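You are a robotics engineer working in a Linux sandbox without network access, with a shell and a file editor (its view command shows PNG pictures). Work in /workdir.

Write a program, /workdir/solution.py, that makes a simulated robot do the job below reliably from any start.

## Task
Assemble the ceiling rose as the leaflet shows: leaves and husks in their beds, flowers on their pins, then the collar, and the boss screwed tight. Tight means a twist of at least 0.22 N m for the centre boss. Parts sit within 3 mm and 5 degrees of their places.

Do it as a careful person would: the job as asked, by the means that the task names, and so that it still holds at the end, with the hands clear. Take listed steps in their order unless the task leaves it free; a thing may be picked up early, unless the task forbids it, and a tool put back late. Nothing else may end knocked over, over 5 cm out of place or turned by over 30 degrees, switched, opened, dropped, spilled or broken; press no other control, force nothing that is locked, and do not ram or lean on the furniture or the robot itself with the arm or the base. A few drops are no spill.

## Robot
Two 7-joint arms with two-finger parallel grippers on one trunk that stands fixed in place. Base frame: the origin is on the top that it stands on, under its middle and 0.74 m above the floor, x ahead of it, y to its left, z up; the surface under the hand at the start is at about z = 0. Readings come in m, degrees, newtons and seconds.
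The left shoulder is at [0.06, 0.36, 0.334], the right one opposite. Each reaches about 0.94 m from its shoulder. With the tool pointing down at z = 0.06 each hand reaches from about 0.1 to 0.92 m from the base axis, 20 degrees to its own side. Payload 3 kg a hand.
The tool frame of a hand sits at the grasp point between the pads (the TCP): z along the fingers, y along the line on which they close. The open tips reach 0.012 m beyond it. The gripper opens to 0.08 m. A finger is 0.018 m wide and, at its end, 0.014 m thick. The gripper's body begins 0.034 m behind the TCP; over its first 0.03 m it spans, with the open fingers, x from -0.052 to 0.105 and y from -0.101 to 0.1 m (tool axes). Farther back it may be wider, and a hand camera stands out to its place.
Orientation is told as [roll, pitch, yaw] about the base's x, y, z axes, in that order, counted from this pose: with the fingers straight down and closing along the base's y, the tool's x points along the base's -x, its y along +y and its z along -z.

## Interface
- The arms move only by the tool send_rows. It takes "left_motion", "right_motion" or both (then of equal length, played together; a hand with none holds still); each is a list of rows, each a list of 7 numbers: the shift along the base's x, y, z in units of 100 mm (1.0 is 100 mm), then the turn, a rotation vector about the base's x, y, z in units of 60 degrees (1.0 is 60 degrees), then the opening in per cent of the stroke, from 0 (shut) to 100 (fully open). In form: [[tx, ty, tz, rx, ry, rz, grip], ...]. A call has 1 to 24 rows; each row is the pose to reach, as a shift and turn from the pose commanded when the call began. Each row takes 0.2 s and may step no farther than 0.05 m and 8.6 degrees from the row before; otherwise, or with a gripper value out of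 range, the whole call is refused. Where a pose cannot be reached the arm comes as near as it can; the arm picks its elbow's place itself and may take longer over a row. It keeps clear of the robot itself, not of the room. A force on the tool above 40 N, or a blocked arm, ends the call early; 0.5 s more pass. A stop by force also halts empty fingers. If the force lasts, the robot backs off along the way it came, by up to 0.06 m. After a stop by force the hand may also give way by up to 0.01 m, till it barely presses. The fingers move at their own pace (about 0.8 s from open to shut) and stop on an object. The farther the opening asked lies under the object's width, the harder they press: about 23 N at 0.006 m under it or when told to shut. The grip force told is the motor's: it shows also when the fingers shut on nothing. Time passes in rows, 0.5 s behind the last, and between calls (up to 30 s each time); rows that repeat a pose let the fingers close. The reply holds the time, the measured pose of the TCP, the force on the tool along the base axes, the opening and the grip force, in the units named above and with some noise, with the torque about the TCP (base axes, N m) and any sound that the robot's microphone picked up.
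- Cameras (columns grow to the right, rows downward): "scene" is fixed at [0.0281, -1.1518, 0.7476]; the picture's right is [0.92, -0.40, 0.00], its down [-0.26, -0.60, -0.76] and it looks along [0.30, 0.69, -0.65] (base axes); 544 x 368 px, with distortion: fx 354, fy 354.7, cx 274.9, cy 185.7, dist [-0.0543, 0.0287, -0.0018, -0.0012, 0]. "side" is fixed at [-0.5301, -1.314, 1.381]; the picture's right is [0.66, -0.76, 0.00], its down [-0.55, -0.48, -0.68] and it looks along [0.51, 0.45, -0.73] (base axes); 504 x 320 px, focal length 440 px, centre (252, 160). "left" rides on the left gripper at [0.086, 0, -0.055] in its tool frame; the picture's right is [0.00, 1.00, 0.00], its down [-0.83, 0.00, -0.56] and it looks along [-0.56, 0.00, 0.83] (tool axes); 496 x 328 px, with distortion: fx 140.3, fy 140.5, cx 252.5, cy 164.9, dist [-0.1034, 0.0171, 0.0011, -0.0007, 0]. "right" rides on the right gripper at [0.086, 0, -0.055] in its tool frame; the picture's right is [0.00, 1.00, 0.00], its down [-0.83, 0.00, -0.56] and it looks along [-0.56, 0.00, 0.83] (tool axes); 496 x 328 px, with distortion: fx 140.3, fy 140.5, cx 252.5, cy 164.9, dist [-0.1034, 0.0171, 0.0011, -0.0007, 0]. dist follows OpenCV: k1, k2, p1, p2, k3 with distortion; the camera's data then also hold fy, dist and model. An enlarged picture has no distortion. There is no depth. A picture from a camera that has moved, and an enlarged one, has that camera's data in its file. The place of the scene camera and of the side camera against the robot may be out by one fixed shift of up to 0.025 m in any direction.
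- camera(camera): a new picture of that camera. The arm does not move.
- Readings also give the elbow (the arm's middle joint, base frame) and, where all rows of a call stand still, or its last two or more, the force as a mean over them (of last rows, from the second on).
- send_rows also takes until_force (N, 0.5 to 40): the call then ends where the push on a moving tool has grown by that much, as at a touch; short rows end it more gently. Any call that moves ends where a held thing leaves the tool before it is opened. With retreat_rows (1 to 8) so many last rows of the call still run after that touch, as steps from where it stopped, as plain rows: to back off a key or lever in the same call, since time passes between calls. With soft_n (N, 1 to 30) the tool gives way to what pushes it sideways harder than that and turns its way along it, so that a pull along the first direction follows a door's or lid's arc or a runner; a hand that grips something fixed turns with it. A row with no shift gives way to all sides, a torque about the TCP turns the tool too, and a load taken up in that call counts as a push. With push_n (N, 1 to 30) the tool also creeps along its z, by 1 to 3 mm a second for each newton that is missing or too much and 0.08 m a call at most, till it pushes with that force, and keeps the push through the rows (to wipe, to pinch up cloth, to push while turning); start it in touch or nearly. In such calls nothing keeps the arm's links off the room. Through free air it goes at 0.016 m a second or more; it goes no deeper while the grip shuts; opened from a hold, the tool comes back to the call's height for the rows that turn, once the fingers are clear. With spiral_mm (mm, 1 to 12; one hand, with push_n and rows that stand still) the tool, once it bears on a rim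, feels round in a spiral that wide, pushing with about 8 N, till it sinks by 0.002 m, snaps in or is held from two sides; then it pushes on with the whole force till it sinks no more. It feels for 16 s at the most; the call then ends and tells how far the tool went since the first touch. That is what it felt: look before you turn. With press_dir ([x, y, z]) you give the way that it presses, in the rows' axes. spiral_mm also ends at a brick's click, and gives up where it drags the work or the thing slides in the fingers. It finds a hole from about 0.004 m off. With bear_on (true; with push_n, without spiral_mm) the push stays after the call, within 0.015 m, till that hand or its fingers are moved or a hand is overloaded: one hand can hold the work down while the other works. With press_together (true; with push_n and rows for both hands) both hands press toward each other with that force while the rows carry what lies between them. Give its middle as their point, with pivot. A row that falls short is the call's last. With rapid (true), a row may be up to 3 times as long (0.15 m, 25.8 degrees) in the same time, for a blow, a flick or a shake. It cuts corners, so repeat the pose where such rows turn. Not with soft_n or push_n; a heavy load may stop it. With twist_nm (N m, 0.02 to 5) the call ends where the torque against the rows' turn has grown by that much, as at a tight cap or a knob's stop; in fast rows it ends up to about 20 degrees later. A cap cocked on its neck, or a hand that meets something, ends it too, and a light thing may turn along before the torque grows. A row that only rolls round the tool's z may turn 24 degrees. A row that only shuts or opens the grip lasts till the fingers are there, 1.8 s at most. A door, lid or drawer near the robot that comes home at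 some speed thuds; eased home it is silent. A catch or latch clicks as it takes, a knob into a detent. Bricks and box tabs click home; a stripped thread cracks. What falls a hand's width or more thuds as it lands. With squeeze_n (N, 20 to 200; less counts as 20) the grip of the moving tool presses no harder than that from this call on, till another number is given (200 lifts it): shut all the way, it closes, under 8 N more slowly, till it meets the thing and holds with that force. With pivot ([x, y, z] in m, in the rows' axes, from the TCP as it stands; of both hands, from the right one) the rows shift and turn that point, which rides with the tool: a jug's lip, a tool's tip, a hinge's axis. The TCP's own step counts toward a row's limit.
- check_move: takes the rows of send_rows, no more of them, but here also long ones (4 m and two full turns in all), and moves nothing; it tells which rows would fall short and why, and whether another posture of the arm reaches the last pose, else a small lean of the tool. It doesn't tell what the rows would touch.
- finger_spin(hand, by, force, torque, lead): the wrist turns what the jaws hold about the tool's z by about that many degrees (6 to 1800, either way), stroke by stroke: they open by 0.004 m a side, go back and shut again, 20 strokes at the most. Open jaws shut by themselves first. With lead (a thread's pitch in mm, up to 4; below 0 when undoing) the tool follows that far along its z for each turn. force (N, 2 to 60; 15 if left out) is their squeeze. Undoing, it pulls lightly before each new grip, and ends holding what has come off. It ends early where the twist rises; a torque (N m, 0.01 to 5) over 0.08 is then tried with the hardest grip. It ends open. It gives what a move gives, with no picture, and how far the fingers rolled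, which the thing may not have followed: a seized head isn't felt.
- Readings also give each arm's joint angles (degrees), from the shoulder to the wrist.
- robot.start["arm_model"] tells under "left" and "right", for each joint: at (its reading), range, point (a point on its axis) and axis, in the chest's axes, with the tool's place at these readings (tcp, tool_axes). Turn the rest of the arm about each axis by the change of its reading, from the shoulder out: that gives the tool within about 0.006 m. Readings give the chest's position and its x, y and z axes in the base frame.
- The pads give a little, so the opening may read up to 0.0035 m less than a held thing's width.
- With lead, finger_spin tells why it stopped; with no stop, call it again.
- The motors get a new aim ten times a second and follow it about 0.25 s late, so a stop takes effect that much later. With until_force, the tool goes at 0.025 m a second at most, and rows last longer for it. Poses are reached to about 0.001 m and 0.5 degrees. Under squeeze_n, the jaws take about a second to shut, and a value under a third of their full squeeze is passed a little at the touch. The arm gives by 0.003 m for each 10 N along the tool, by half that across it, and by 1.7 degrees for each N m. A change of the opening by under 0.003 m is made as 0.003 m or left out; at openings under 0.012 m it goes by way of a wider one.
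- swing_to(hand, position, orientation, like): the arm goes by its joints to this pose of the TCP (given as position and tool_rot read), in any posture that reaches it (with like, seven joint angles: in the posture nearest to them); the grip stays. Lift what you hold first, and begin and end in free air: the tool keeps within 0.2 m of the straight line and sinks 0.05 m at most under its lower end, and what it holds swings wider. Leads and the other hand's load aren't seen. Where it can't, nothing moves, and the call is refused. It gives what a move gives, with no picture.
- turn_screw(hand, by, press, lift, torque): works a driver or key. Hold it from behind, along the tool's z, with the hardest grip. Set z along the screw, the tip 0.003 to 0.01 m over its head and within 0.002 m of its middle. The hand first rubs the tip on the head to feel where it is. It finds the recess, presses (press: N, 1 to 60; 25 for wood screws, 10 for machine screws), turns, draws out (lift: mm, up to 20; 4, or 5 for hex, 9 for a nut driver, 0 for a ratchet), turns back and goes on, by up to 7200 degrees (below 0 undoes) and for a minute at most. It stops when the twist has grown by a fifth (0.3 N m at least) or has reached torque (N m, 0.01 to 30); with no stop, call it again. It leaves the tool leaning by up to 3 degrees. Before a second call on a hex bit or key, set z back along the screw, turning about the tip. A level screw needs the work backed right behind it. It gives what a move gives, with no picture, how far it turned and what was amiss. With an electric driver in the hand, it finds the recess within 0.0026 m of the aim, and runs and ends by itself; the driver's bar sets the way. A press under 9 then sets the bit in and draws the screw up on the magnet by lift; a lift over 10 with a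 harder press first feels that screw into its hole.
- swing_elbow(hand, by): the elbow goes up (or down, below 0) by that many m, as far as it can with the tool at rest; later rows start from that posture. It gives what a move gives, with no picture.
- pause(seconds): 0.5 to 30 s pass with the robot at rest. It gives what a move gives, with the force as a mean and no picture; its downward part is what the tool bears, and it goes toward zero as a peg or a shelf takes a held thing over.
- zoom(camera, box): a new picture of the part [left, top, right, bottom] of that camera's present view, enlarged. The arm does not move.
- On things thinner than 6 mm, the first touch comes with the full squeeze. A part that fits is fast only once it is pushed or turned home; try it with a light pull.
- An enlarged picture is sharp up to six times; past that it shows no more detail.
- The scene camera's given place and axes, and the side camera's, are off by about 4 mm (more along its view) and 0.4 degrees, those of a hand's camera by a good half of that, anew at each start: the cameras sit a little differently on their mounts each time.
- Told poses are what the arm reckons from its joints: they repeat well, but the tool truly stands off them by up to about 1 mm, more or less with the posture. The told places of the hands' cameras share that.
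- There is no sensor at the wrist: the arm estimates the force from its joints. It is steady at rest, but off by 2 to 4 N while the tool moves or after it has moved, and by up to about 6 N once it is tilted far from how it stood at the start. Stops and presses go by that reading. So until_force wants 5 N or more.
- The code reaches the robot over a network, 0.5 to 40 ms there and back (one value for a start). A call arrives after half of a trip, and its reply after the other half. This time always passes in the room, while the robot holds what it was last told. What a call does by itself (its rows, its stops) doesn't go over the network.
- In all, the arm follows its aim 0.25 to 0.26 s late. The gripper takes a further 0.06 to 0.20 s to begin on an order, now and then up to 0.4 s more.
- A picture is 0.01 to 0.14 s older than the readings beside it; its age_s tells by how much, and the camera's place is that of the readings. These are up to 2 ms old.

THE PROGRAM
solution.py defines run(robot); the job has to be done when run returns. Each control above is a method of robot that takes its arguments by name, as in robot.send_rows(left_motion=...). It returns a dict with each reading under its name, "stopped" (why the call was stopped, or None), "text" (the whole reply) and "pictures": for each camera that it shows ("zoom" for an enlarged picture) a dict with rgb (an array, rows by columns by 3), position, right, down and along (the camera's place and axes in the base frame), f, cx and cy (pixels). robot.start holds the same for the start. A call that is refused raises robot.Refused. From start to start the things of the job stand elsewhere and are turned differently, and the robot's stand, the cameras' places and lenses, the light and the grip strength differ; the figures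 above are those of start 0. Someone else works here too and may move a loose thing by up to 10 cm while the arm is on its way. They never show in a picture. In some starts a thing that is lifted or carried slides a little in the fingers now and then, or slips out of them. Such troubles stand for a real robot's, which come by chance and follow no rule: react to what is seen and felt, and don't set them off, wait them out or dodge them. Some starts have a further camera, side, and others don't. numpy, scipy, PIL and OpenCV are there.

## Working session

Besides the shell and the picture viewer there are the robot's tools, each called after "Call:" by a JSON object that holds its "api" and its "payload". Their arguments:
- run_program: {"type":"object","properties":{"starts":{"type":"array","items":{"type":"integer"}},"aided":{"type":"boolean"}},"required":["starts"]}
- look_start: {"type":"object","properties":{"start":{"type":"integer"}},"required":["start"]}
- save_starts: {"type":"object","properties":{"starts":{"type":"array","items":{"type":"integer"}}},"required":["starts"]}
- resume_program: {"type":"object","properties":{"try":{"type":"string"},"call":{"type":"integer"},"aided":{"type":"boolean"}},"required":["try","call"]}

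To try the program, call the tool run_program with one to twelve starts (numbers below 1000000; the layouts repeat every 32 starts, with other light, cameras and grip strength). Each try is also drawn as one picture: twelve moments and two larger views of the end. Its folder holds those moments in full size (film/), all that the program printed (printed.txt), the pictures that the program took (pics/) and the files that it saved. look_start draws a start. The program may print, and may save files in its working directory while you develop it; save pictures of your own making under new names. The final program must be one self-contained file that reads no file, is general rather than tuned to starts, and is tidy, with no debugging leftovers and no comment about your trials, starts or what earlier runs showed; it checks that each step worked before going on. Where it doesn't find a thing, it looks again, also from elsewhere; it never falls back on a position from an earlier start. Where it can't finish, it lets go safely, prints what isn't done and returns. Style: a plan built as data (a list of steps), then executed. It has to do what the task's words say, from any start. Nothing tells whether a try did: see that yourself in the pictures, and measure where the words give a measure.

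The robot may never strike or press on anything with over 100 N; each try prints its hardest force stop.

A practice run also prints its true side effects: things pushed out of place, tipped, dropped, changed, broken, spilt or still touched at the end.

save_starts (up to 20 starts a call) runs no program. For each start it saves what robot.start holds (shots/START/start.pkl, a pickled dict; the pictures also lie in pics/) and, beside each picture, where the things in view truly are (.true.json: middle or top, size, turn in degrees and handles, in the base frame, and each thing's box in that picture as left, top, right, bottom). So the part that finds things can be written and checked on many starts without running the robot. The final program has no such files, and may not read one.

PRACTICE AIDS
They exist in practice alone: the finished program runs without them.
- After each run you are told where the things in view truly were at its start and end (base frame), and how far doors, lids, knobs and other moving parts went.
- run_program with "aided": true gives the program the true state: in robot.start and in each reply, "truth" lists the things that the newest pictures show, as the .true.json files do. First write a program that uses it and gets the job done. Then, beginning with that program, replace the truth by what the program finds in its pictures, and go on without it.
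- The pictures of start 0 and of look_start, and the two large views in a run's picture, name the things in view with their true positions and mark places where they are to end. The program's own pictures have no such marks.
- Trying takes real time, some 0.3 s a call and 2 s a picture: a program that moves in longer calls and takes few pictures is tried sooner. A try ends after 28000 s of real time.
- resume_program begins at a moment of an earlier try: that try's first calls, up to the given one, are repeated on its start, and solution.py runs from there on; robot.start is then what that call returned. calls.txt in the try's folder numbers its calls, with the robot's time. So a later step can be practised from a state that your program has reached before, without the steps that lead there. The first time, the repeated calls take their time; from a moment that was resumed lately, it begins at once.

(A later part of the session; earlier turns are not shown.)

View /workdir/view/e1.png

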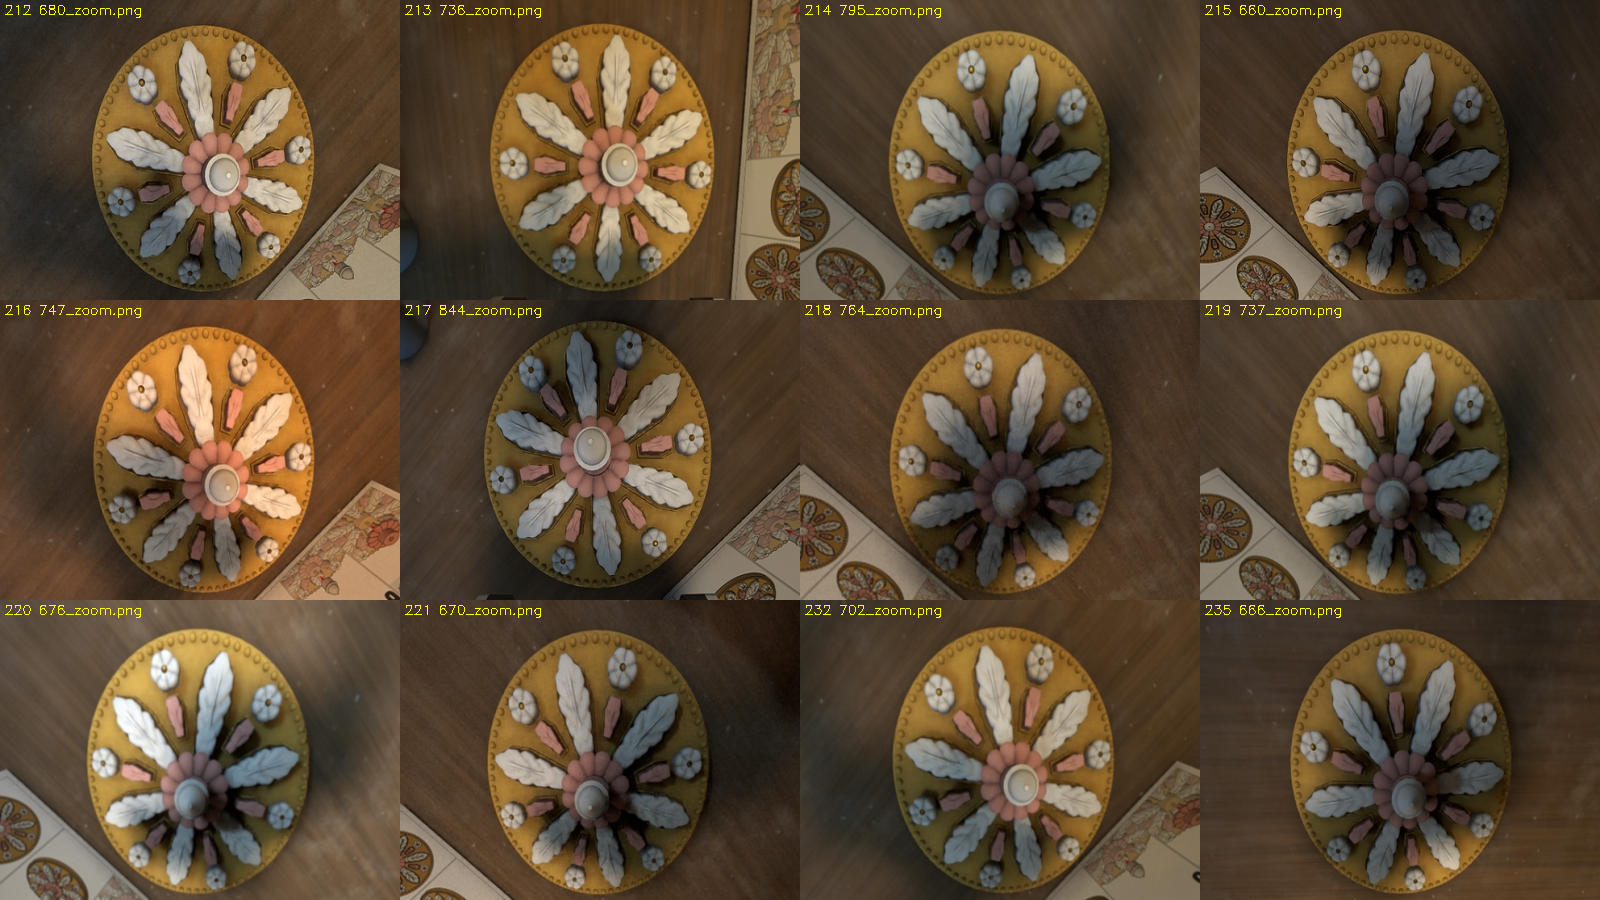

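```bash
cd /workdir; sed -n 1,480p solution.py
```

```text
"""Assemble the ceiling rose: leaves, husks, flowers, collar and boss.

The job is a list of steps (make_plan) that run() carries out in order. Things
are found with the hand cameras by fitting their outlines to the pictures, and
the arms move along paths that are checked against all that has been seen.
Lengths are in metres and angles in degrees, unless a table says millimetres.
A pose is a 4 x 4 matrix in the base frame.
"""
from copy import copy
from dataclasses import dataclass, field, replace
from functools import cached_property, partial
from itertools import chain, islice, product

import cv2
import numpy as np
from scipy.spatial import ConvexHull
from scipy.spatial.transform import Rotation

MM = 0.001
AMPLE = 0.025


class Setback(Exception):
    """An attempt has failed in a way that another attempt may make good."""


class Lost(Setback):
    """A part has gone astray, near the pose that it is given with."""

    def __init__(self, part, how):
        super().__init__(f"a {part.kind.name} {how}")
        self.spot = part.middle()


# ------------------------------------------------------------------ geometry

def rot(axis, degrees):
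    """Rotation matrices about axis 0, 1 or 2, for one angle or an array."""
    angle = np.radians(np.asarray(degrees, float))
    i, j = (axis + 1) % 3, (axis + 2) % 3
    matrix = np.zeros(angle.shape + (3, 3))
    matrix[..., axis, axis] = 1
    matrix[..., i, i] = matrix[..., j, j] = np.cos(angle)
    matrix[..., j, i] = np.sin(angle)
    matrix[..., i, j] = -np.sin(angle)
    return matrix


def frame(position=(0, 0, 0), axes=np.eye(3)):
    pose = np.eye(4)
    pose[:3, :3], pose[:3, 3] = axes, position
    return pose


def inverse(pose):
    return frame(-pose[:3, :3].T @ pose[:3, 3], pose[:3, :3].T)


def carry(pose, points):
    """Points given in a pose's own frame, in the frame that the pose is in."""
    return np.asarray(points, float) @ pose[:3, :3].T + pose[:3, 3]


def raised(pose, height):
    return frame((0, 0, height)) @ pose


def spun(pose, degrees):
    return pose @ frame(axes=rot(2, degrees))


def nudged(pose, step):
    """A pose after a step in its own axes: a shift (mm) and a turn (degrees)."""
    return pose @ frame(step[:3] * MM, cv2.Rodrigues(np.radians(step[3:]))[0])


def step_between(pose, other):
    """The step that nudges one pose to the other."""
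    change = inverse(pose) @ other
    turn = Rotation.from_matrix(change[:3, :3]).as_rotvec(degrees=True)
    return np.r_[change[:3, 3] / MM, turn]


def heading(vector):
    return np.degrees(np.arctan2(vector[1], vector[0]))


def length(vectors):
    return np.linalg.norm(vectors, axis=-1)


def unit(vectors):
    return vectors / np.maximum(length(vectors), 1e-12)[..., None]


def apart(pose, other):
    """How far two poses are from each other, seen from above."""
    return length(pose[:2, 3] - other[:2, 3])


def tilt(pose):
    return np.degrees(np.arccos(np.clip(pose[2, 2], -1, 1)))


def between(pose, other, shares):
    """Poses on the straight way from one pose to another."""
    return [nudged(pose, step_between(pose, other) * share) for share in shares]


class Solid:
    """The convex hull of some points, as a thing to keep clear of."""

    def __init__(self, points):
        self.points = np.asarray(points, float)
        faces = np.unique(ConvexHull(self.points).equations[:, :3].round(3), axis=0)
        self.normals = unit(np.concatenate([faces, faces[abs(faces[:, 2]) < 0.5] + (0, 0, 1)]))
        self.offsets = (self.points @ self.normals.T).max(axis=0)
        self.low, self.high = self.points.min(axis=0), self.points.max(axis=0)


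def clearance(balls, solids):
    """The gap, up to AMPLE, between some solids and each set of balls (x, y, z, radius)."""
    middles, radii = balls[..., :3].reshape(-1, 3), balls[..., 3].ravel()
    low, high = middles.T - radii - AMPLE, middles.T + radii + AMPLE
    gaps = np.full(len(radii), AMPLE)
    for solid in solids:
        near = np.flatnonzero(((high > solid.low[:, None]) & (low < solid.high[:, None])).all(axis=0))
        beyond = (middles[near] @ solid.normals.T - solid.offsets).max(axis=1)
        gaps[near] = np.minimum(gaps[near], beyond - radii[near])
    return gaps.reshape(balls.shape[:-1]).min(axis=-1, initial=AMPLE)


def carry_balls(poses, balls):
    """Balls given in a pose's own frame, for one pose or an array of poses."""
    poses = np.asarray(poses)
    middles = balls[:, :3] @ np.swapaxes(poses[..., :3, :3], -1, -2) + poses[..., None, :3, 3]
    return np.concatenate([middles, 0 * middles[..., :1] + balls[:, 3:]], axis=-1)


# ------------------------------------------------------------------- the kit
# A part's frame is in the middle of its underside. Its surface is a stack of
# rings with equally many points. The tables of this section are in mm.

def blade(edge):
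    """A leaf-like part from rows of x, half width, edge height, rib height."""
    edge = np.array(edge, float)
    half = np.concatenate([np.linspace(a, b, int((b[0] - a[0]) / 3) + 1, endpoint=False)
                           for a, b in zip(edge, edge[1:])] + [edge[-1:]])
    across = np.array([[1, share, 1, 1] for share in (-0.6, -0.2, 0.2, 0.6)])
    x, y, side, rib = np.concatenate([half * [1, -1, 1, 1], edge[-1] * across,
                                      half[::-1], edge[0] * across[::-1]]).T
    rings = [(0, 0 * side), (1, 0 * side), (1, side / 3), (1, side * 2 / 3), (1, side),
             (0.6, 0.3 * side + 0.7 * rib), (0, rib)]
    return np.array([np.c_[x, y * share, z] for share, z in rings]) * MM


def rosette(petals, rings):
    """A round part from rows of radius, height, and what both lose between petals."""
    angle = np.radians(np.arange(0, 360, 5.0))
    swell = np.abs(np.cos(petals * angle / 2))
    notch = 1 - swell ** 0.7
    return np.array([np.c_[(r - dr * notch) * np.cos(angle), (r - dr * notch) * np.sin(angle),
                           z - dz * notch] for r, z, dr, dz in rings]) * MM


def turned(profile, count=72):
    """A round surface from rows of radius and height."""
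    return np.array([ring(radius, height, count) for radius, height in profile])


def ring(radius, height, count=16):
    return rot(2, np.arange(count) * 360 / count) @ (radius, 0, height) * MM


def drum(radius, top):
    return np.concatenate([ring(radius, 0), ring(radius, top)])


def mirrored(half):
    """The corners of a shape, from those on one side of its x axis."""
    half = np.array(half, float)
    return np.concatenate([half * (1, -1, 1), half[::-1]]) * MM


def prism(half, top):
    return np.concatenate([mirrored([(x, y, z) for x, y in half]) for z in (0, top)])


def block(xs, ys, zs):
    return np.array(list(product(xs, ys, zs))) * MM


def crease(corners, spacing=1.5):
    """Points and directions along a closed line that is bright on its left and dark on its right."""
    return np.array([(point, unit(end - start)) for start, end in zip(corners, np.roll(corners, -1, axis=0))
                     for point in np.linspace(start, end, int(length(end - start) / MM / spacing) + 3)[1:-1]])


@dataclass(eq=False)
class Kind:
    name: str
    count: int
    pink: bool
    repeats: int         # how often it looks the same in one turn
    entry: float         # from how far over its place it has to go straight down
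    waist: float         # the height of its middle
    grips: list          # x, turn, setback, width, height of the fingertips, and a cost
    spans: list          # where fingers can hold it in any attitude: x, their way of closing, and the width
    bulk: list           # clouds of points whose hulls hold it
    surface: np.ndarray
    creases: list        # lines where its top meets a side
    holes: list

    @property
    def over(self):
        """The step that turns it upside down."""
        return frame((0, 0, 2 * self.waist * MM), rot(0, 180))

    @cached_property
    def corners(self):
        """The corners of its hull, from its middle."""
        points = self.surface.reshape(-1, 3)
        return points[ConvexHull(points).vertices] - (0, 0, self.waist * MM)

    def settled(self, ups):
        """Which of its directions point up in the end, if it is set down with the given ones up."""
        for stride in np.geomspace(0.08, 0.004, 120):
            foot = self.corners[(ups @ self.corners.T).argmin(axis=-1)]
            ups = unit(ups + stride * unit(np.cross(ups, np.cross(foot, ups))))
        return ups


LEAF_SURFACE = blade([
    (-52.8, 7.9, 13.4, 13.7), (-46, 8.7, 13.4, 15), (-41.5, 8.2, 13.5, 17), (-36, 10.5, 13.5, 18.3),
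    (-25.7, 12.1, 13.4, 18), (-21, 11.2, 13.4, 18.3), (-15, 14, 13.6, 19.8), (-5.3, 15.5, 13.4, 19),
    (0.4, 14.2, 13.6, 19.6), (5.5, 17.4, 13.5, 20.4), (15.1, 18.8, 13.6, 19.4), (20.7, 15, 13.7, 19.7),
    (26.5, 16.6, 13.7, 20), (37.7, 14.8, 13.4, 17), (42.1, 9.6, 13.3, 17), (47.1, 7.4, 13.5, 16),
    (52.8, 3, 13.3, 13.3)])
HUSK_SURFACE = blade([
    (-18.9, 3.9, 18.4, 18.4), (-13.4, 5, 18.4, 20.3), (-9.4, 4.9, 18.5, 21.3), (-3.5, 7, 18.7, 22.3),
    (5.9, 8.7, 18.8, 21.8), (10, 7.5, 18.7, 21.7), (13.5, 7.4, 18.8, 21.6), (18.9, 6.1, 18.9, 18.9)])
FLOWER_SURFACE = rosette(6, [
    (0, 0, 0, 0), (16.9, 0, 2.2, 0), (16.9, 4, 2.2, 0), (16.9, 9, 2.2, 0), (16.8, 12.2, 1.9, 0.5),
    (15.7, 14.6, 1.1, 2.7), (13.9, 16.2, 1.5, 2.8), (7.9, 17, 1, 2.1), (0, 15.6, 0, 0)])
COLLAR_SURFACE = rosette(12, [
    (0, 0, 0, 0), (43.6, 0, 5.4, 0), (43.6, 5.7, 5.4, 0), (40, 7, 6, 2), (20, 7, 0, 2),
    (20, 13, 0, 0), (20, 19, 0, 0), (19.9, 26, 0, 0), (0, 26, 0, 0)])
BOSS_SURFACE = turned([
    (0, 0), (17, 0), (17, 6), (17, 12), (17, 18.5), (19, 18.5), (19, 23), (15, 23), (15, 27),
    (14.5, 31.5), (10.9, 39.2), (4, 45), (2.2, 48.8), (0, 48.8)])
SPOKES = unit(ring(1, 0, 12)[:6])

LEAF = Kind("leaf", count=6, pink=False, repeats=1, entry=25, waist=9.5,
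            grips=[(x, turn, 0, width, tips, cost) for turn in (0, 180)
                   for x, width, tips, cost in ((14, 38, 3, 0), (14, 38, 7, 1), (0, 38, 3, 2), (-48, 19, 3, 14))],
            spans=[(14, (0, 1, 0), 38), (14, (0, 0, 1), 20), (-15, (0, 0, 1), 20)],
            bulk=[prism([(-53, 8), (14.4, 19), (38, 15), (53, 3)], 19)],
            surface=LEAF_SURFACE, creases=[crease(LEAF_SURFACE[4])], holes=[])
HUSK = Kind("husk", count=6, pink=True, repeats=1, entry=25, waist=10.5,
            grips=[(x, turn, 0, 19, 7, cost) for x, cost in ((10, 0), (13, 1), (0, 4)) for turn in (0, 180)]
            + [(0, turn, 0, 38, 10, 3) for turn in (90, 270)],
            spans=[(6, (0, 1, 0), 19), (0, (1, 0, 0), 38)] + [(x, (0, 0, 1), 22) for x in (2, -9, 12)],
            bulk=[prism([(-19, 4), (8, 9.5), (19, 6)], 22)],
            surface=HUSK_SURFACE, creases=[crease(HUSK_SURFACE[4])], holes=[])
FLOWER = Kind("flower", count=6, pink=False, repeats=6, entry=25, waist=8,
              grips=[(0, turn, back, 33, tips, cost + turn % 60 / 30) for turn in range(0, 360, 30)
                     for back, tips, cost in ((0, 3.5, 0), (0, 7, 1), (3, 10, 3))],
              spans=[(0, way, 33) for way in SPOKES] + [(0, (0, 0, 1), 17)],
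              bulk=[drum(17, 17)],
              surface=FLOWER_SURFACE, creases=[], holes=[crease(ring(3.5, 15.8, 48)[::-1])])
COLLAR = Kind("collar", count=1, pink=True, repeats=12, entry=50, waist=14,
              grips=[(0, turn, 0, 39, 10, 0) for turn in range(0, 360, 30)],
              spans=[(0, way, 39) for way in SPOKES],
              bulk=[drum(44, 7), drum(20, 26)],
              surface=COLLAR_SURFACE, creases=[crease(COLLAR_SURFACE[-2], 3)],
              holes=[crease(ring(5.65, 26, 48)[::-1])])
BOSS = Kind("boss", count=1, pink=False, repeats=12, entry=20, waist=18,
            grips=[(0, turn, back, 37, tips, cost) for turn in range(0, 360, 30)
                   for back, tips, cost in ((0, 9, 0), (3, 11, 4))],
            spans=[(0, way, 37) for way in SPOKES],
            bulk=[drum(19, 23), drum(15, 49)],
            surface=BOSS_SURFACE, creases=[], holes=[])
KINDS = (LEAF, HUSK, FLOWER, COLLAR, BOSS)

# The backplate's frame lies on the table, with x along a leaf's bed.
PLATE_RADIUS, FLOOR, RIM_TOP, HUB_TOP, STUD_TOP, PIN_RADIUS = 156, 21, 26.3, 41, 82.5, 123
BED_WALLS = {0: [(24.97, 11.15), (96.41, 22.97), (121.23, 18.85), (139.17, 4.6)],
             30: [(56.03, 7.25), (87.3, 13.62), (102.04, 8.96)]}
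SECTORS = range(0, 360, 60)
PINS = ring(PIN_RADIUS, 0, 12)[1::2]
PLATE_DISC = drum(PLATE_RADIUS + 2, FLOOR)
PLATE_HUB = [drum(22, HUB_TOP), drum(5, STUD_TOP)]
BEADS = [(135, 36), (149, 40)]
PLATE_TRIM = [drum(3, 39) + pin for pin in PINS] + [
    prism(outline, RIM_TOP) @ rot(2, turn + sector).T
    for turn, wall in BED_WALLS.items() for outline in (wall, BEADS) for sector in SECTORS]
OUTER_FEET = np.concatenate([crease(mirrored([(x, y, FLOOR) for x, y in wall]) @ rot(2, turn + sector).T, 4)
                             for turn, wall in BED_WALLS.items() for sector in SECTORS])
INNER_FEET = np.stack([OUTER_FEET[:, 0] + OUTER_FEET[:, 1] @ rot(2, -90) * 2.9 * MM, -OUTER_FEET[:, 1]], axis=1)
PLATE_SURFACE = turned([(0, 0), (PLATE_RADIUS, 0), (PLATE_RADIUS, 15.3), (152.6, FLOOR), (0, FLOOR)], 180)
PIN_SURFACE = turned([(0, FLOOR), (3, FLOOR), (3, 26), (3, 31), (3, 36), (1.5, 39), (0, 39)], 8)
SEAT, COLLAR_TOP, THREAD_START, THREAD_PITCH = FLOOR + 0.5, 67.5, 76.5, 1.5

# The leaflet's frame is in the middle of its foot. It leans on a stand in front of the wall.
LEAFLET = mirrored([(0, 210, 4), (149, 210, 262)])
LEAFLET_RIM = np.array([edge for edge in crease(LEAFLET, 5) if edge[0, 2] < 0.25])
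BACKDROP = [np.concatenate([LEAFLET, block((0, 200), (-210, 210), (0,))]),
            block((205, 900), (-2000, 2000), (0, 1500))]


# ------------------------------------------------------------------ pictures

TINT = np.float32([1, -1.67, 0.67])
DARK = 8


class View:
    """An enlarged picture of a hand camera, with the camera's pose.

    Its tint is a mix of colours that light and shadow hardly change. It is high
    on pink plaster and low on gold, and near zero on wood and white plaster.
    """

    def __init__(self, picture, mount, cast):
        self.told = frame(picture["position"], np.c_[picture["right"], picture["down"], picture["along"]])
        self.pose, self.checked = nudged(self.told, mount), mount.any()
        self.focal, self.centre = picture["f"], np.array([picture["cx"], picture["cy"]])
        self.colours = rgb = cv2.GaussianBlur(picture["rgb"].astype(np.float32), (0, 0), 0.7) + 3
        self.shape = rgb.shape[:2]
        self.light, self.blue = np.log(rgb.sum(axis=2)), np.log(rgb[..., 2])
        skylight = np.maximum(np.log(rgb[..., 2] / rgb[..., 0]) + 0.4, 0)
        self.tint = np.float32(np.log(rgb) @ TINT + 0.2 * skylight - cast)
        self.hidden = np.zeros(self.shape, np.uint8)    # where other things are in the way

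    def project(self, points):
        seen = carry(inverse(self.pose), points)
        return self.centre + self.focal * seen[..., :2] / np.maximum(seen[..., 2:], 0.01)

    def ground(self, pixels, height=0.0):
        """The points at some height that pixels show."""
        rays = ((pixels - self.centre) / self.focal) @ self.pose[:3, :2].T + self.pose[:3, 2]
        return self.pose[:3, 3] + rays * (height - self.pose[2, 3]) / np.minimum(rays[..., 2:], -0.01)

    def pixel_size(self, point):
        """How many mm a pixel spans at a point."""
        return max(carry(inverse(self.pose), point)[2], 0.05) / self.focal / MM

    def facing(self, pose):
        """1 if the camera looks straight at a thing's top, down to -1 at its underside."""
        return unit(carry(inverse(pose), self.pose[:3, 3]))[2]

    @cached_property
    def scale(self):
        """How many mm of the table a pixel in the middle spans."""
        return self.pixel_size(self.ground(np.array(self.shape[::-1]) / 2))

    def fill(self, polygons):
        mask = np.zeros(self.shape, np.uint8)
        for polygon in polygons:
            cv2.fillConvexPoly(mask, np.round(polygon * 16).astype(np.int32), 1, cv2.LINE_8, 4)
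        return mask

    def cover(self, clouds):
        """The mask of the hulls of some clouds of points."""
        return self.fill(cv2.convexHull(np.float32(self.project(points))) for points in clouds)

    def without(self, clouds):
        """The same view, with all that some clouds of points cover counted as hidden."""
        view = copy(self)
        view.hidden = self.hidden | self.cover(clouds)
        return view

    def drops(self, blur):
        """How steeply light and tint fall along u and v, such that a plain edge gives about 1."""
        level = cv2.GaussianBlur(self.colours, (0, 0), blur + 4) + DARK
        slopes = np.gradient(cv2.GaussianBlur(self.colours, (0, 0), blur), axis=(1, 0))
        mix = -2.5 * np.hypot(blur, 1) * np.array([(1.1, 1.1, 1.1), TINT / 0.15])
        return np.dstack([cv2.transform(slope / level, mix) for slope in slopes])

    @cached_property
    def fine_drops(self):
        return self.drops(0.7)


def sample(image, pixels, outside=0):
    """An image's values at pixel places of any array shape."""
    places = np.asarray(pixels, np.float32)
    flat = places.reshape(-1, 2)
    padded = np.resize(flat, (len(flat) // 1024 + 1, 1024, 2))
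    values = cv2.remap(image.astype(np.float32, copy=False), padded, None, cv2.INTER_LINEAR,
                       borderValue=(outside,) * 4)
    return values.reshape((-1,) + image.shape[2:])[:len(flat)].reshape(places.shape[:-1] + image.shape[2:])


def morph(image, operation, pixels):
    side = int(pixels / 2) * 2 + 1
    return cv2.morphologyEx(image, operation, cv2.getStructuringElement(cv2.MORPH_ELLIPSE, (side, side)))


# ------------------------------------------------ fitting shapes to pictures
# The edges that a thing should show are rows of x, y, z in its own frame, the
# edge's normal in the picture, and what falls along that normal.

LIGHT_FALLS, TINT_FALLS, ANY_CHANGE = range(3)
OTHER_WAY = (1, 1, 1, -1, -1, 1)


def edge_rows(points, runs, change):
    return np.c_[points, unit(runs[:, ::-1] * (-1, 1)), np.full(len(points), change)]


def crease_edges(view, pose, line, change=LIGHT_FALLS):
    ends = view.project(carry(pose, [line[:, 0], line[:, 0] + line[:, 1] * MM]))
    return edge_rows(line[:, 0], ends[1] - ends[0], change)


def outline_edges(view, pose, surface, change):
    """The edges where a surface turns away from the camera, with nothing of it behind them."""
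    grid = view.project(carry(pose, surface))
    ahead = np.roll(grid, -1, axis=1)
    quads = np.stack([grid[:-1], ahead[:-1], ahead[1:], grid[1:]], axis=2)
    a, b = quads[:, :, 2] - quads[:, :, 0], quads[:, :, 3] - quads[:, :, 1]
    facing = (a[..., 0] * b[..., 1] < a[..., 1] * b[..., 0]).astype(int)
    around, upward = facing[1:] - facing[:-1], np.roll(facing, 1, axis=1) - facing
    points = np.concatenate([(surface + np.roll(surface, -1, axis=1))[1:-1][around != 0],
                             (surface[1:] + surface[:-1])[upward != 0]]) / 2
    runs = np.concatenate([((ahead - grid)[1:-1] * around[..., None])[around != 0],
                           ((grid[1:] - grid[:-1]) * upward[..., None])[upward != 0]])
    edges = edge_rows(points, runs, change)
    beyond = view.project(carry(pose, points)) + 2 * edges[:, 3:5]
    return edges[sample(view.fill(quads[facing > 0]), beyond) < 0.5]


def part_edges(kind, view, pose):
    edges = [outline_edges(view, pose, kind.surface, ANY_CHANGE)]
    if view.facing(pose) > 0.35:
        edges += [crease_edges(view, pose, line, ANY_CHANGE) for line in kind.creases]
        edges += [crease_edges(view, pose, line) for line in kind.holes]
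    elif view.facing(pose) < -0.35:
        edges += [crease_edges(view, pose, line * (1, -1, 0)) for line in kind.holes]
    return np.concatenate(edges)


def held_edges(kind, offset, gap, view, pose):
    """A part's edges in a frame between the fingers, in which it has the pose offset, but for those behind them."""
    edges = part_edges(kind, view, pose @ offset)
    edges[:, :3] = carry(offset, edges[:, :3])
    return edges[(abs(edges[:, 1]) < gap / 2 + 2 * MM) | (edges[:, 0] > 12 * MM)]


def wall_edges(view, pose, feet, height):
    """The tops and feet of those walls that face the camera: they look dark."""
    sight = unit(carry(inverse(pose), view.pose[:3, 3]) - feet[:, 0])
    feet = feet[np.cross(sight, feet[:, 1])[:, 2] > 0.2]
    rise = np.array([0, 0, height / 2 * MM, 0, 0, 0])
    middles = crease_edges(view, pose, feet) + rise
    halves = view.project(carry(pose, feet[:, 0])) - view.project(carry(pose, middles[:, :3]))
    blurred = rise * np.maximum(1.4 / abs((halves * middles[:, 3:5]).sum(axis=1, keepdims=True)), 1)
    return np.concatenate([middles + blurred, (middles - blurred) * OTHER_WAY])


def plate_edges(fittings, view, pose):
    """The plate's edges, but for those behind some clouds of points that ride on it."""
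    edges = np.concatenate([
        wall_edges(view, pose, OUTER_FEET, RIM_TOP - FLOOR), wall_edges(view, pose, INNER_FEET, 2.8),
        outline_edges(view, pose, PLATE_SURFACE, TINT_FALLS) * OTHER_WAY,
        *[outline_edges(view, pose, PIN_SURFACE + pin, ANY_CHANGE) for pin in PINS]])
    covered = view.cover(carry(pose, points) for points in fittings)
    return edges[sample(covered, view.project(carry(pose, edges[:, :3]))) < 0.5]


def leaflet_edges(view, pose):
    return crease_edges(view, pose, LEAFLET_RIM)


def in_sight(view, model, pose):
    """The edges of a model that nothing hides, and their pixels."""
    edges = model(view, pose)
    pixels = view.project(carry(pose, edges[:, :3]))
    shown = sample(view.hidden, pixels, outside=1) < 0.5
```

```bash
cd /workdir; sed -n 481,960p solution.py
```

```text
    return edges[shown], pixels[shown]


def contrast(drops, edges, pixels):
    """How plainly the picture shows each edge at some pixels."""
    slopes = sample(drops, pixels)
    light, tint = np.moveaxis(slopes[..., :2] * edges[:, 3:4] + slopes[..., 2:] * edges[:, 4:5], -1, 0)
    return np.choose(edges[:, 5].astype(int), [light, tint, np.hypot(light, 0.6 * tint) - 0.2])


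def trace(view, model, pose, reach):
    """Find a model's edges within reach (mm) of where they should be.

    Gives the edges found, their pixels, and their share of those in sight.
    """
    edges, pixels = in_sight(view, model, pose)
    offsets = np.linspace(-1, 1, 41) * max(reach / view.pixel_size(pose[:3, 3]), 1.5)
    profiles = contrast(view.fine_drops, edges, pixels + offsets[:, None, None] * edges[:, 3:5])
    peaks = profiles.argmax(axis=0)
    found = (peaks > 0) & (peaks < len(offsets) - 1) & (profiles.max(axis=0) > 0.35)
    pixels += offsets[peaks, None] * edges[:, 3:5]
    return edges[found], pixels[found], found.sum() / max(len(found), 30)


def misses(view, pose, edges, pixels):
    """How far (mm) the edges of a thing in some pose lie from their pixels."""
    offsets = view.project(carry(pose, edges[:, :3])) - pixels
    return (offsets * edges[:, 3:5]).sum(axis=1) * view.pixel_size(pose[:3, 3])


def least_misses(misses_after, step, slack, tolerance):
    """The step that leaves the least misses, with little heed to those beyond the tolerance.

    The slack tells how large each number of the step is expected to be.
    """
    stiffness = np.maximum(slack, 1e-3) ** -2.0
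    for _ in range(4):
        miss = misses_after(step)
        rates = np.array([misses_after(step + probe) - miss for probe in 0.01 * np.eye(len(step))]) / 0.01
        weights = 400 / (len(miss) + 20) / (1 + (miss / tolerance) ** 2)
        step = step - np.linalg.solve(rates * weights @ rates.T + np.diag(stiffness),
                                      rates @ (weights * miss) + stiffness * step)
    return step


def search(view, model, guesses, spread, grain):
    """The best of some poses, each shifted by up to spread along its own axes (mm)."""
    shifts = np.array(list(product(*[np.arange(-(span // grain), span // grain + 1) * grain for span in spread])))
    drops = view.drops(max(0.5 * grain / view.pixel_size(guesses[0][:3, 3]), 0.7))
    found = []
    for guess in guesses:
        edges = in_sight(view, model, guess)[0]
        plain = contrast(drops, edges, view.project(carry(guess, edges[:, :3] + shifts[:, None] * MM)))
        scores = (plain / (1 + abs(plain))).sum(axis=1) / max(len(edges), 30)
        found.append((scores.max(), guess @ frame(shifts[scores.argmax()] * MM)))
    return max(found, key=lambda entry: entry[0])[1]


def fit(views, model, pose, slack, expected=None, reaches=(2.5, 1.5, 0.8)):
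    """Refine a pose. Also gives the share of the model's edges that the pictures bear out."""
    def misses_after(trial):
        return np.concatenate([misses(view, nudged(expected, trial), *seen) for view, seen in sightings])

    expected = pose if expected is None else expected
    step = step_between(expected, pose)
    for reach in reaches:
        sightings = [(view, trace(view, model, pose, reach)[:2]) for view in views]
        step = least_misses(misses_after, step, slack, reach / 3)
        pose = nudged(expected, step)
    return pose, np.mean([trace(view, model, pose, reaches[-1])[2] for view in views])


# ------------------------------------------------------------ finding things

LYING_FLAT = (20, 20, 0, 0, 0, 20)    # the slack of a thing on the table
IN_HAND = (3, 1, 1, 0.5, 2, 8)        # the slack of a part between the fingers
GOLD, PINK = -0.18, 0.14              # the tints between which plaster is white
FLAT = 0.009                          # the relief up to which a face is not carved


def patches(view, mask, height):
    """The borders of a mask's patches: in pixels, and seen from above at some height."""
    for border in cv2.findContours(mask, cv2.RETR_EXTERNAL, cv2.CHAIN_APPROX_NONE)[0]:
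        yield border[:, 0], np.float32(view.ground(border[:, 0], height)[:, :2])


def spot_plate(view):
    """Roughly where the middle of the gold disc is, or None."""
    gold = (view.tint < np.percentile(view.tint, 65) - 0.2) & (view.light > np.percentile(view.light, 20))
    best, votes = None, 60
    for _, border in patches(view, morph(np.uint8(gold), cv2.MORPH_OPEN, 5), FLOOR * MM):
        inward = unit(np.roll(border, 8, axis=0) - np.roll(border, -8, axis=0))[:, ::-1] * (1, -1)
        for middle in (border + inward * PLATE_RADIUS * MM)[::2]:
            on_rim = abs(length(border - middle) / MM - PLATE_RADIUS) < 7
            if on_rim.sum() > votes:
                rim = np.float64(border[on_rim])
                circle = np.linalg.lstsq(np.c_[2 * rim, np.ones(len(rim))], length(rim) ** 2, rcond=None)[0]
                best, votes = np.r_[circle[:2], 0], on_rim.sum()
    return best


def find_plate(view, guess, spread, turn, fittings=PLATE_HUB):
    """The plate's pose within spread (mm) and turn of a guess, or None.

    To a camera whose mount is not checked yet, the plate may seem lifted or sunk.
    """
    model, lift = partial(plate_edges, fittings), 0 if view.checked else 16
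    guesses = [raised(spun(guess, angle), height * MM)
               for angle, height in product(range(-turn, turn + 1), range(-lift, lift + 1, 8))]
    near, far = [fit([view], model, start, (spread, spread, lift, lift / 30, lift / 30, turn + 0.15), guess,
                     reaches=(3, 2, 1.5, 1, 0.8) if lift else (1.5, 1, 0.8))
                 for start in (guess, search(view, model, guesses, (spread, spread, 0), 1.5 if turn else 0.75))]
    pose, share = far if turn or far[1] > near[1] + 0.1 else near
    return pose if share > (0.55 if turn else 0.48) else None


def find_leaflet(view, plate):
    """The pose of the leaflet, which stands behind the plate, or None."""
    guess = frame(plate[:3, 3] * (1, 1, 0) + (0.23, 0, 0))
    pose = search(view, leaflet_edges, [guess], (72, 140, 0), 7)
    pose, share = fit([view], leaflet_edges, pose, LYING_FLAT, reaches=(16, 12, 8, 4))
    return pose if share > 0.55 else None


def true_mount(views, plate):
    """The step from a camera's told pose to its true one, from its views of the plate.

    Gives that step and the plate's pose.
    """
    model, sightings = partial(plate_edges, PLATE_HUB), []
    for view in views:
        pose = find_plate(view, plate, 15, 2)
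        if pose is not None:
            sightings.append((view, trace(view, model, pose, 0.8)[:2]))
    if len(sightings) < 3:
        raise Setback("too few views of the plate to check a camera's mount")

    def misses_after(step):
        pose = nudged(plate, step[6:])
        return np.concatenate([misses(view, view.pose @ inverse(nudged(view.told, step[:6])) @ pose, *seen)
                               for view, seen in sightings])

    step = np.zeros(12)
    for tolerance in (9, 1, 0.3):
        step = least_misses(misses_after, step, (5, 5, 9, 0.5, 0.5, 0.5) + LYING_FLAT, tolerance)
    return step[:6], nudged(plate, step[6:])


def identify(view, border, pink):
    """The part that a patch on the table is, or None."""
    middle, size, angle = cv2.minAreaRect(border / MM)
    angle += 90 * (size[1] > size[0])
    best, best_share = None, 0.7
    for kind in KINDS:
        extent = np.ptp(kind.surface, axis=(0, 1)) / MM
        excess = np.sort(size)[::-1] - extent[:2]
        if kind.pink != pink or excess.min() < -9 or excess.max() > 0.7 * extent[2] + 5:
            continue
        turns = (-8, 0, 8, 172, 180, 188) if kind.repeats == 1 else np.arange(6) * 60 / kind.repeats
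        guesses = [frame(np.r_[middle, 0] * MM, rot(2, angle + turn)) for turn in turns]
        model = partial(part_edges, kind)
        pose, share = fit([view], model, search(view, model, guesses, (9, 9, 0), 1.5), LYING_FLAT)
        if share > best_share:
            best, best_share = Part(kind, pose), share
    return best


def plaster(view):
    """The masks of the tints of white and of pink plaster, and how much brighter each pixel is than its ground."""
    blue = cv2.GaussianBlur(view.blue, (0, 0), 2 / view.scale)
    gleam = view.blue - cv2.morphologyEx(blue, cv2.MORPH_OPEN, np.ones((int(55 / view.scale) + 1,) * 2))
    tint = cv2.GaussianBlur(view.tint, (0, 0), 0.7 / view.scale)
    return ((gleam > 0.7) & (GOLD < tint) & (tint < PINK), tint >= PINK), gleam


def plaster_patches(view, height):
    """The patches of plaster in full view: their borders at some height, and whether they are pink."""
    masks, gleam = plaster(view)
    inside = np.pad(np.ones(np.subtract(view.shape, 4), bool), 2)
    for pink, mask in enumerate(masks):
        shown = np.uint8((mask & (gleam > 0.3)) > view.hidden)
        for pixels, border in patches(view, morph(shown, cv2.MORPH_OPEN, 6 / view.scale), height):
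            enclosed = cv2.fillPoly(np.zeros(view.shape, np.uint8), [pixels], 1) > 0
            solid = mask[enclosed].mean() > 0.83 and enclosed.sum() * view.scale ** 2 > 90
            if solid and inside[enclosed].all() and np.percentile(gleam[enclosed], 70) > 0.6:
                yield border, bool(pink)


def find_parts(view):
    """The parts that lie flat on the table."""
    return filter(None, [identify(view, *patch) for patch in plaster_patches(view, 0.012)])


def relief(view, kind, pose):
    """How uneven the shading is on that face of a part which is turned to the camera."""
    face = kind.surface[1] + (0, 0, (1.7 * kind.waist * MM) * (view.facing(pose) > 0))
    mask = cv2.fillPoly(np.zeros(view.shape, np.uint8), [np.int32(view.project(carry(pose, face)))], 1)
    holes = view.cover(carry(pose, line[:, 0] * (1, 1, 0) + (0, 0, face[0, 2])) for line in kind.holes)
    mask = morph(np.uint8(mask > view.hidden | holes), cv2.MORPH_ERODE, 3 / view.scale + 2)
    if len(rows) < 40:
        return np.inf
    plane = np.c_[rows, columns, np.ones(len(rows))]
    shade = np.zeros(view.shape)
    shade[mask > 0] = view.light[mask > 0] - plane @ np.linalg.lstsq(plane, view.light[mask > 0], rcond=None)[0]
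    fine, coarse = [cv2.GaussianBlur(shade, (0, 0), blur)[mask > 0]
                    / cv2.GaussianBlur(np.float64(mask), (0, 0), blur)[mask > 0] for blur in (0.8, 3 / view.scale)]
    return np.median(abs(fine - coarse))


def face_up(views, kind, pose):
    """A pose, or the same upside down: the outline is alike, but a top is carved and an underside flat."""
    wrong = [(relief(view, kind, pose) < FLAT) == (view.facing(pose) > 0)
             for view in views if abs(view.facing(pose)) > 0.6]
    return pose @ kind.over if kind.count > 1 and 2 * sum(wrong) > len(wrong) else pose


def find_again(view, part):
    """An upright part that lies about where it is expected, either way round, or None."""
    model = partial(part_edges, part.kind)
    turns = (-6, 0, 6, 174, 180, 186) if part.kind.repeats == 1 else np.arange(-3, 3) * 60 / part.kind.repeats
    guess = search(view, model, [spun(part.pose, turn) for turn in turns], (6, 6, 0), 1.2)
    pose, share = fit([view], model, guess, LYING_FLAT)
    return Part(part.kind, pose) if share > 0.65 else None


def stray_map(view, kind, known):
    """For each pixel: up to 1 if a stray part may account for it, 0 if a known part covers it, else -1."""
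    masks, gleam = plaster(view)
    akin = view.without(points for part in known if part.kind.pink == kind.pink for points in part.bulk()).hidden
    covered = view.without(points for part in known for points in part.bulk()).hidden
    return np.float32(np.select([masks[kind.pink] > akin, covered > 0, masks[not kind.pink]],
                                [np.clip(2 * gleam, 0.1, 1), 0, 0.1], -1))


def rough_poses(views, maps, kind, spot):
    """Poses near a spot in all attitudes, first those in which a part covers the most of some maps."""
    places = spot * (1, 1, 0) + block(range(-36, 37, 2), range(-36, 37, 2), range(8, 75, 3))
    body, shrink = kind.surface[:, ::3].reshape(-1, 3) - (0, 0, kind.waist * MM), 4
    pixels = [(view.project(places) + 0.5) / shrink - 0.5 for view in views]
    maps = [cv2.resize(image, None, fx=1 / shrink, fy=1 / shrink, interpolation=cv2.INTER_AREA) for image in maps]
    found = []
    for yaw, lean, roll in product(range(0, 360, 15), range(0, 181, 30), range(0, 360 // kind.repeats, 30)):
        if roll and not lean % 180:
            continue
        axes = rot(2, yaw) @ rot(1, lean) @ rot(2, roll)
        scores = np.where(places[:, 2] + (body @ axes[2]).min() > -4 * MM, 0, -np.inf)
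        for view, image, at in zip(views, maps, pixels):
            outline = (view.project(spot + body @ axes.T) - view.project(spot)) / shrink
            half = int(abs(outline).max()) + 1
            stamp = cv2.fillConvexPoly(np.zeros((2 * half + 1,) * 2, np.float32),
                                       cv2.convexHull(np.int32((outline + half) * 16)), 1, cv2.LINE_8, 4)
            scores += sample(cv2.filter2D(image, -1, stamp), at)
        square = not (lean % 90 or roll % 90)
        found.append((scores.max() * (1 + 0.15 * square),
                      frame(places[scores.argmax()] - axes[:, 2] * kind.waist * MM, axes)))
    return [pose for _, pose in sorted(found, key=lambda entry: -entry[0])]


def mismatch(view, image, points):
    """How badly the outline of some points agrees with a stray map; 0 at best."""
    outline = view.cover([points]) > 0
    if not outline.any():
        return 1
    labels = cv2.connectedComponents(morph(np.uint8(image > 0.8), cv2.MORPH_OPEN, 5 / view.scale))[1]
    beyond = np.isin(labels, labels[outline]) & (labels > 0) & ~outline
    return ((image[outline] < 0).mean() + 0.5 * min(beyond.sum() / outline.sum(), 1)
            + 2 * max(0.3 - (image[outline] > 0).mean(), 0))


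def find_stray(views, kind, spot, known):
    """The part that lies near a spot in any attitude, and how well several views bear that out."""
    model, maps = partial(part_edges, kind), [stray_map(view, kind, known) for view in views]
    views = [view.without([]) for view in views]
    for view, image in zip(views, maps):
        view.hidden |= morph(np.uint8(image == 0), cv2.MORPH_ERODE, 4 / view.scale)
    found = []
    for guess in rough_poses(views, maps, kind, spot)[:80]:
        pose, share = fit(views, model, guess, (9, 9, 9, 20, 20, 20), reaches=(4, 3, 2, 1.2, 0.8))
        points = carry(pose, kind.surface).reshape(-1, 3)
        sunk = max(-points[:, 2].min() / MM - 2, 0)
        propped = (pose[2, 3] + (kind.corners @ kind.settled(pose[2, :3])).min()) / MM + kind.waist * pose[2, 2]
        found.append((share - 0.04 * sunk - 0.03 * np.clip(propped - 1, 0, 3)
                      - np.mean([mismatch(*seen, points) for seen in zip(views, maps)]), pose))
    merit, pose = max(found, key=lambda entry: entry[0])
    return Part(kind, face_up(views, kind, pose)).grounded(), merit


def boss_height(view, plate):
    """How high (mm) the boss sits on the stud, or None if it is not there."""
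    model = partial(part_edges, BOSS)
    pose = search(view, model, [raised(plate, (STUD_TOP - 9) * MM)], (0, 0, 9), 1)
    pose, share = fit([view], model, pose, (0.3, 0.3, 9, 0, 0, 0))
    return pose[2, 3] / MM if share > 0.6 else None


def find_in_hand(view, tool, load, gap):
    """The pose of a held part in the tool's frame, or None. The part may have slid or swung."""
    ahead = unit(np.cross((0, 0, 1), tool[:3, 1]))
    hinge = frame(carry(tool, (0, 0, 6 * MM)), np.c_[ahead, -tool[:3, 1], np.cross(tool[:3, 1], ahead)])
    offset = inverse(hinge) @ tool @ load.pose
    model = partial(held_edges, load.kind, offset, gap)
    outline = partial(held_edges, replace(load.kind, creases=[]), offset, gap)
    guess = search(view, model, [spun(hinge, turn) for turn in range(-15, 16, 3)], (3, 1, 0), 1)
    pose = fit([view], model, guess, IN_HAND, hinge, reaches=(2, 1.2, 0.6))[0]
    guesses = [spun(pose @ offset, turn) @ inverse(offset) for turn in np.arange(-15, 16, 1.5)]
    pose = fit([view], model, search(view, model, guesses, (0, 0, 0), 0.6), IN_HAND, hinge, reaches=(1.2, 0.6))[0]
    share = trace(view, outline, pose, 0.6)[2]
    for swing in range(-32, 33, 4) if share < 0.66 else ():
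        swung = hinge @ frame((0, 0, -5 * MM), rot(1, swing))
        guess = search(view, outline, [spun(swung, turn) for turn in range(-12, 13, 4)], (10, 0, 10), 1.2)
        other, other_share = fit([view], outline, guess, (3, 1, 3, 0.5, 3, 8), reaches=(2, 1.2, 0.6))
        other_share -= 0.15 + abs(swing) / 400
        if other_share > share:
            pose, share = other, other_share
    return inverse(tool) @ pose @ offset if share > 0.3 else None


# ------------------------------------------------------------ the robot's body

SIDES = ("left", "right")
SHOULDER = {"left": np.array([0.06, 0.36, 0.334]), "right": np.array([0.06, -0.36, 0.334])}
JOINT_SIGN = {"left": np.array([-1, 1, -1, 1, -1, 1, -1]), "right": np.ones(7)}
# The joints' ranges, without the postures in which the wrist is bent over backward.
JOINT_MIN = np.array([-164, -99, -164, 38, -125, -5, -209])
JOINT_MAX = np.array([164, 99, 164, 174, 125, 140, 119])
LINK_END = np.array([(0, 0, 0), (0, 0, 0), (0.0825, 0, 0.316), (-0.0825, 0, 0.384),
                     (0, 0, 0), (-0.088, 0, 0), (0, 0, 0.207)])
POINTING_DOWN = np.diag([-1.0, 1.0, -1.0])
CAMERA = frame((0.0855, 0, -0.055), rot(1, -34.2) @ rot(2, 90))    # in the tool's frame
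FULL_OPENING = 0.08


def ball_table(rows):
    return np.array([(*middle, radius) for first, last, radius, count in rows
                     for middle in np.linspace(first, last, count)]) * MM


# Balls that stand for the links. Each row gives the first and the last middle
# (mm, from the link's end), the radius and the count.
LINK_BALLS = [ball_table(rows) for rows in (
    [((0, 0, -190), (0, -15, -90), 58, 3), ((0, -35, -40), (0, -70, 0), 60, 2)],
    [((0, 15, 0), (0, 70, 0), 60, 2), ((0, 40, 60), (0, 0, 130), 60, 2), ((0, 0, 185), (0, 0, 240), 57, 2)],
    [((-50, 25, -40), (0, 55, 0), 57, 2)],
    [((82, 0, -384), (82, -55, -384), 56, 2), ((32, -25, -344), (0, 0, -284), 57, 2)],
    [((0, 0, -235), (0, 10, -200), 56, 2), ((0, 60, -150), (0, 85, -60), 38, 3), ((0, 78, 0), (0, 35, 0), 53, 2)],
    [((88, -5, 0), (43, 0, 0), 47, 2), ((0, 0, -45), (0, 0, 25), 47, 3)],
    [((0, 0, -135), (0, 45, -130), 44, 2)])]
HAND_BALLS = ball_table([
    ((0, -78, -62), (0, 78, -62), 26, 9), ((0, -75, -85), (0, 75, -85), 31, 6),
    ((89, 0, -64), (89, 0, -64), 23, 1), ((62, 0, -76), (42, 0, -85), 12, 2),
    *[((x, -96, -39), (x, 96, -39), 5, 17) for x in (-14, 0, 14)],
    *[((x, -14, z), (x, 14, z), 4, 3) for x, z in ((-34, -50), (-48, -50), (-48, -65), (-48, -80))]])
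FINGER_BALLS = ball_table([
    *[((x, y, -4), (x, y, 9.5), 2, 4) for x in (-7, 0, 7) for y in (2, 12)],
    ((0, 13, -13), (0, 17, -26), 10, 2)])
# What the hand hides from its camera.
FINGER = np.concatenate([block((-10, 10), (0, 15), (12,)), block((-12, 12), (0, 28), (-20, -40))])
PALM = block((0, 20), (-105, 105), (-33, -50))


def skeleton(side, joints):
    """The axes and end points of the seven links, for an array of postures."""
    angles = np.asarray(joints, float) * JOINT_SIGN[side]
    axes, ends = [np.eye(3)], [SHOULDER[side]]
    for link in range(7):
        axes.append(axes[-1] @ rot(1 if link % 2 else 2, angles[..., link]))
        ends.append(ends[-1] + axes[-1] @ LINK_END[link])
    return np.stack(axes[1:], axis=-3), np.stack(ends[1:], axis=-2)


def link_poses(side, joints):
    """The poses of the seven links; the last is the tool's."""
    axes, ends = skeleton(side, joints)
    poses = np.tile(np.eye(4), axes.shape[:-2] + (1, 1))
    poses[..., :3, :3], poses[..., :3, 3] = axes, ends
    return np.moveaxis(poses, -3, 0)


def arm_balls(poses, links=range(7)):
    return np.concatenate([carry_balls(poses[link], LINK_BALLS[link]) for link in links], axis=-2)


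def finger_balls(opening):
    finger = FINGER_BALLS + (0, opening / 2, 0, 0)
    return np.concatenate([finger, finger * (1, -1, 1, 1)])


def hand_balls(opening):
    return np.concatenate([HAND_BALLS, finger_balls(opening)])


def joint_room(joints):
    """Degrees left to the nearest end of a joint's range."""
    return np.minimum(joints - JOINT_MIN, JOINT_MAX - joints).min(axis=-1)


def strain(joints):
    """How awkward postures are: twisted, or near the end of a joint's range."""
    twist = (joints - (0, 20, 0, 120, 0, 60, -45)) / (120, 90, 50, 90, 80, 90, 200)
    return (twist ** 2).sum(axis=-1) + 8 / np.maximum(joint_room(joints), 1)


def postures(side, pose):
    """All postures that reach a tool pose, sampled along the last joint's range."""
    sign = JOINT_SIGN[side]
    q7 = np.arange(JOINT_MIN[6] + 3, JOINT_MAX[6] - 2, 2.0) * sign[6]
    hand = pose[:3, :3] @ rot(2, -q7)
    to_wrist = carry(pose, -LINK_END[6]) - hand @ LINK_END[5] - SHOULDER[side]
    upper, fore = length(LINK_END[2:4])
    crook = np.arcsin(LINK_END[2, 0] / upper) + np.arcsin(LINK_END[2, 0] / fore)
    seen = np.einsum("nji,nj->ni", hand, to_wrist)
    found = []
    with np.errstate(invalid="ignore"):
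        elbow = np.arccos((upper ** 2 + fore ** 2 - length(to_wrist) ** 2) / (2 * upper * fore))
        q4 = 180 - np.degrees(elbow - crook)
        span = rot(1, -q4) @ LINK_END[2] + LINK_END[3]
        spread = np.arccos(span[:, 2] / np.hypot(seen[:, 0], seen[:, 2]))
        for wrist, shoulder in product((1, -1), repeat=2):
            q6 = (np.degrees(np.arctan2(-seen[:, 0], seen[:, 2]) + wrist * spread) + 90) % 360 - 90
            turned = np.einsum("nij,nj->ni", rot(1, q6), seen) / span[:, :1]
            q5 = np.degrees(np.arctan2(-turned[:, 1], turned[:, 0]))
            arm = hand @ rot(1, -q6) @ rot(2, -q5) @ rot(1, -q4)
            q1 = heading(shoulder * arm[:, :2, 2].T)
            q2 = shoulder * np.degrees(np.arccos(arm[:, 2, 2]))
            q3 = heading(shoulder * (arm[:, 2, :2] * (-1, 1)).T)
            found.append(np.stack([q1, q2, q3, q4, q5, q6, q7], axis=1) * sign)
        found = np.concatenate(found)
        return found[joint_room(found) > 2]


def follow(side, joints, pose):
    """The postures that an array of postures passes into on a short way to a pose."""
    joints = np.array(joints, float)
    for _ in range(8):
        axes, ends = skeleton(side, joints)
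        turn = Rotation.from_matrix(pose[:3, :3] @ np.swapaxes(axes[:, 6], 1, 2)).as_rotvec()
        miss = np.c_[pose[:3, 3] - ends[:, 6], turn / 4]
        if length(miss).max() < 0.3 * MM:
            break
        pivots = np.where(np.arange(7)[:, None] % 2, axes[..., 1], axes[..., 2])
        starts = ends - np.einsum("nlij,lj->nli", axes, LINK_END)
        rates = np.concatenate([np.cross(pivots, ends[:, 6:] - starts), pivots / 4], axis=2)
        stride = miss * np.minimum(1, 0.04 / np.maximum(length(miss), 1e-9))[:, None]
        stiff = np.swapaxes(rates, 1, 2) @ rates + 1e-5 * np.eye(6)
        joints += np.degrees(rates @ np.linalg.solve(stiff, stride[..., None]))[..., 0] * JOINT_SIGN[side]
    return joints, length(miss) < 2 * MM


# ----------------------------------------------------------------- the scene

def alike(pose, kind):
    """All poses in which a part looks the same as in the given one."""
    return [spun(pose, turn * 360 / kind.repeats) for turn in range(kind.repeats)]


def nearest(poses, pose):
    """The one of some poses that is turned most like the given one."""
    return min(poses, key=lambda other: length(step_between(pose, other)[3:]))


@dataclass(eq=False)
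class Part:
    kind: Kind
    pose: np.ndarray

    def bulk(self):
        return [carry(self.pose, points) for points in self.kind.bulk]

    def middle(self):
        return carry(self.pose, (0, 0, self.kind.waist * MM))

    def askew(self):
        """Whether it lies otherwise than upright on the table."""
        return tilt(self.pose) > 1 or self.pose[2, 3] > MM

    def upright(self):
        """The part as it would stand on the table below."""
        turn = Rotation.align_vectors([(0, 0, 1)], [self.pose[:3, 2]])[0].as_matrix()
        return Part(self.kind, frame(self.middle() * (1, 1, 0), turn @ self.pose[:3, :3]))
```

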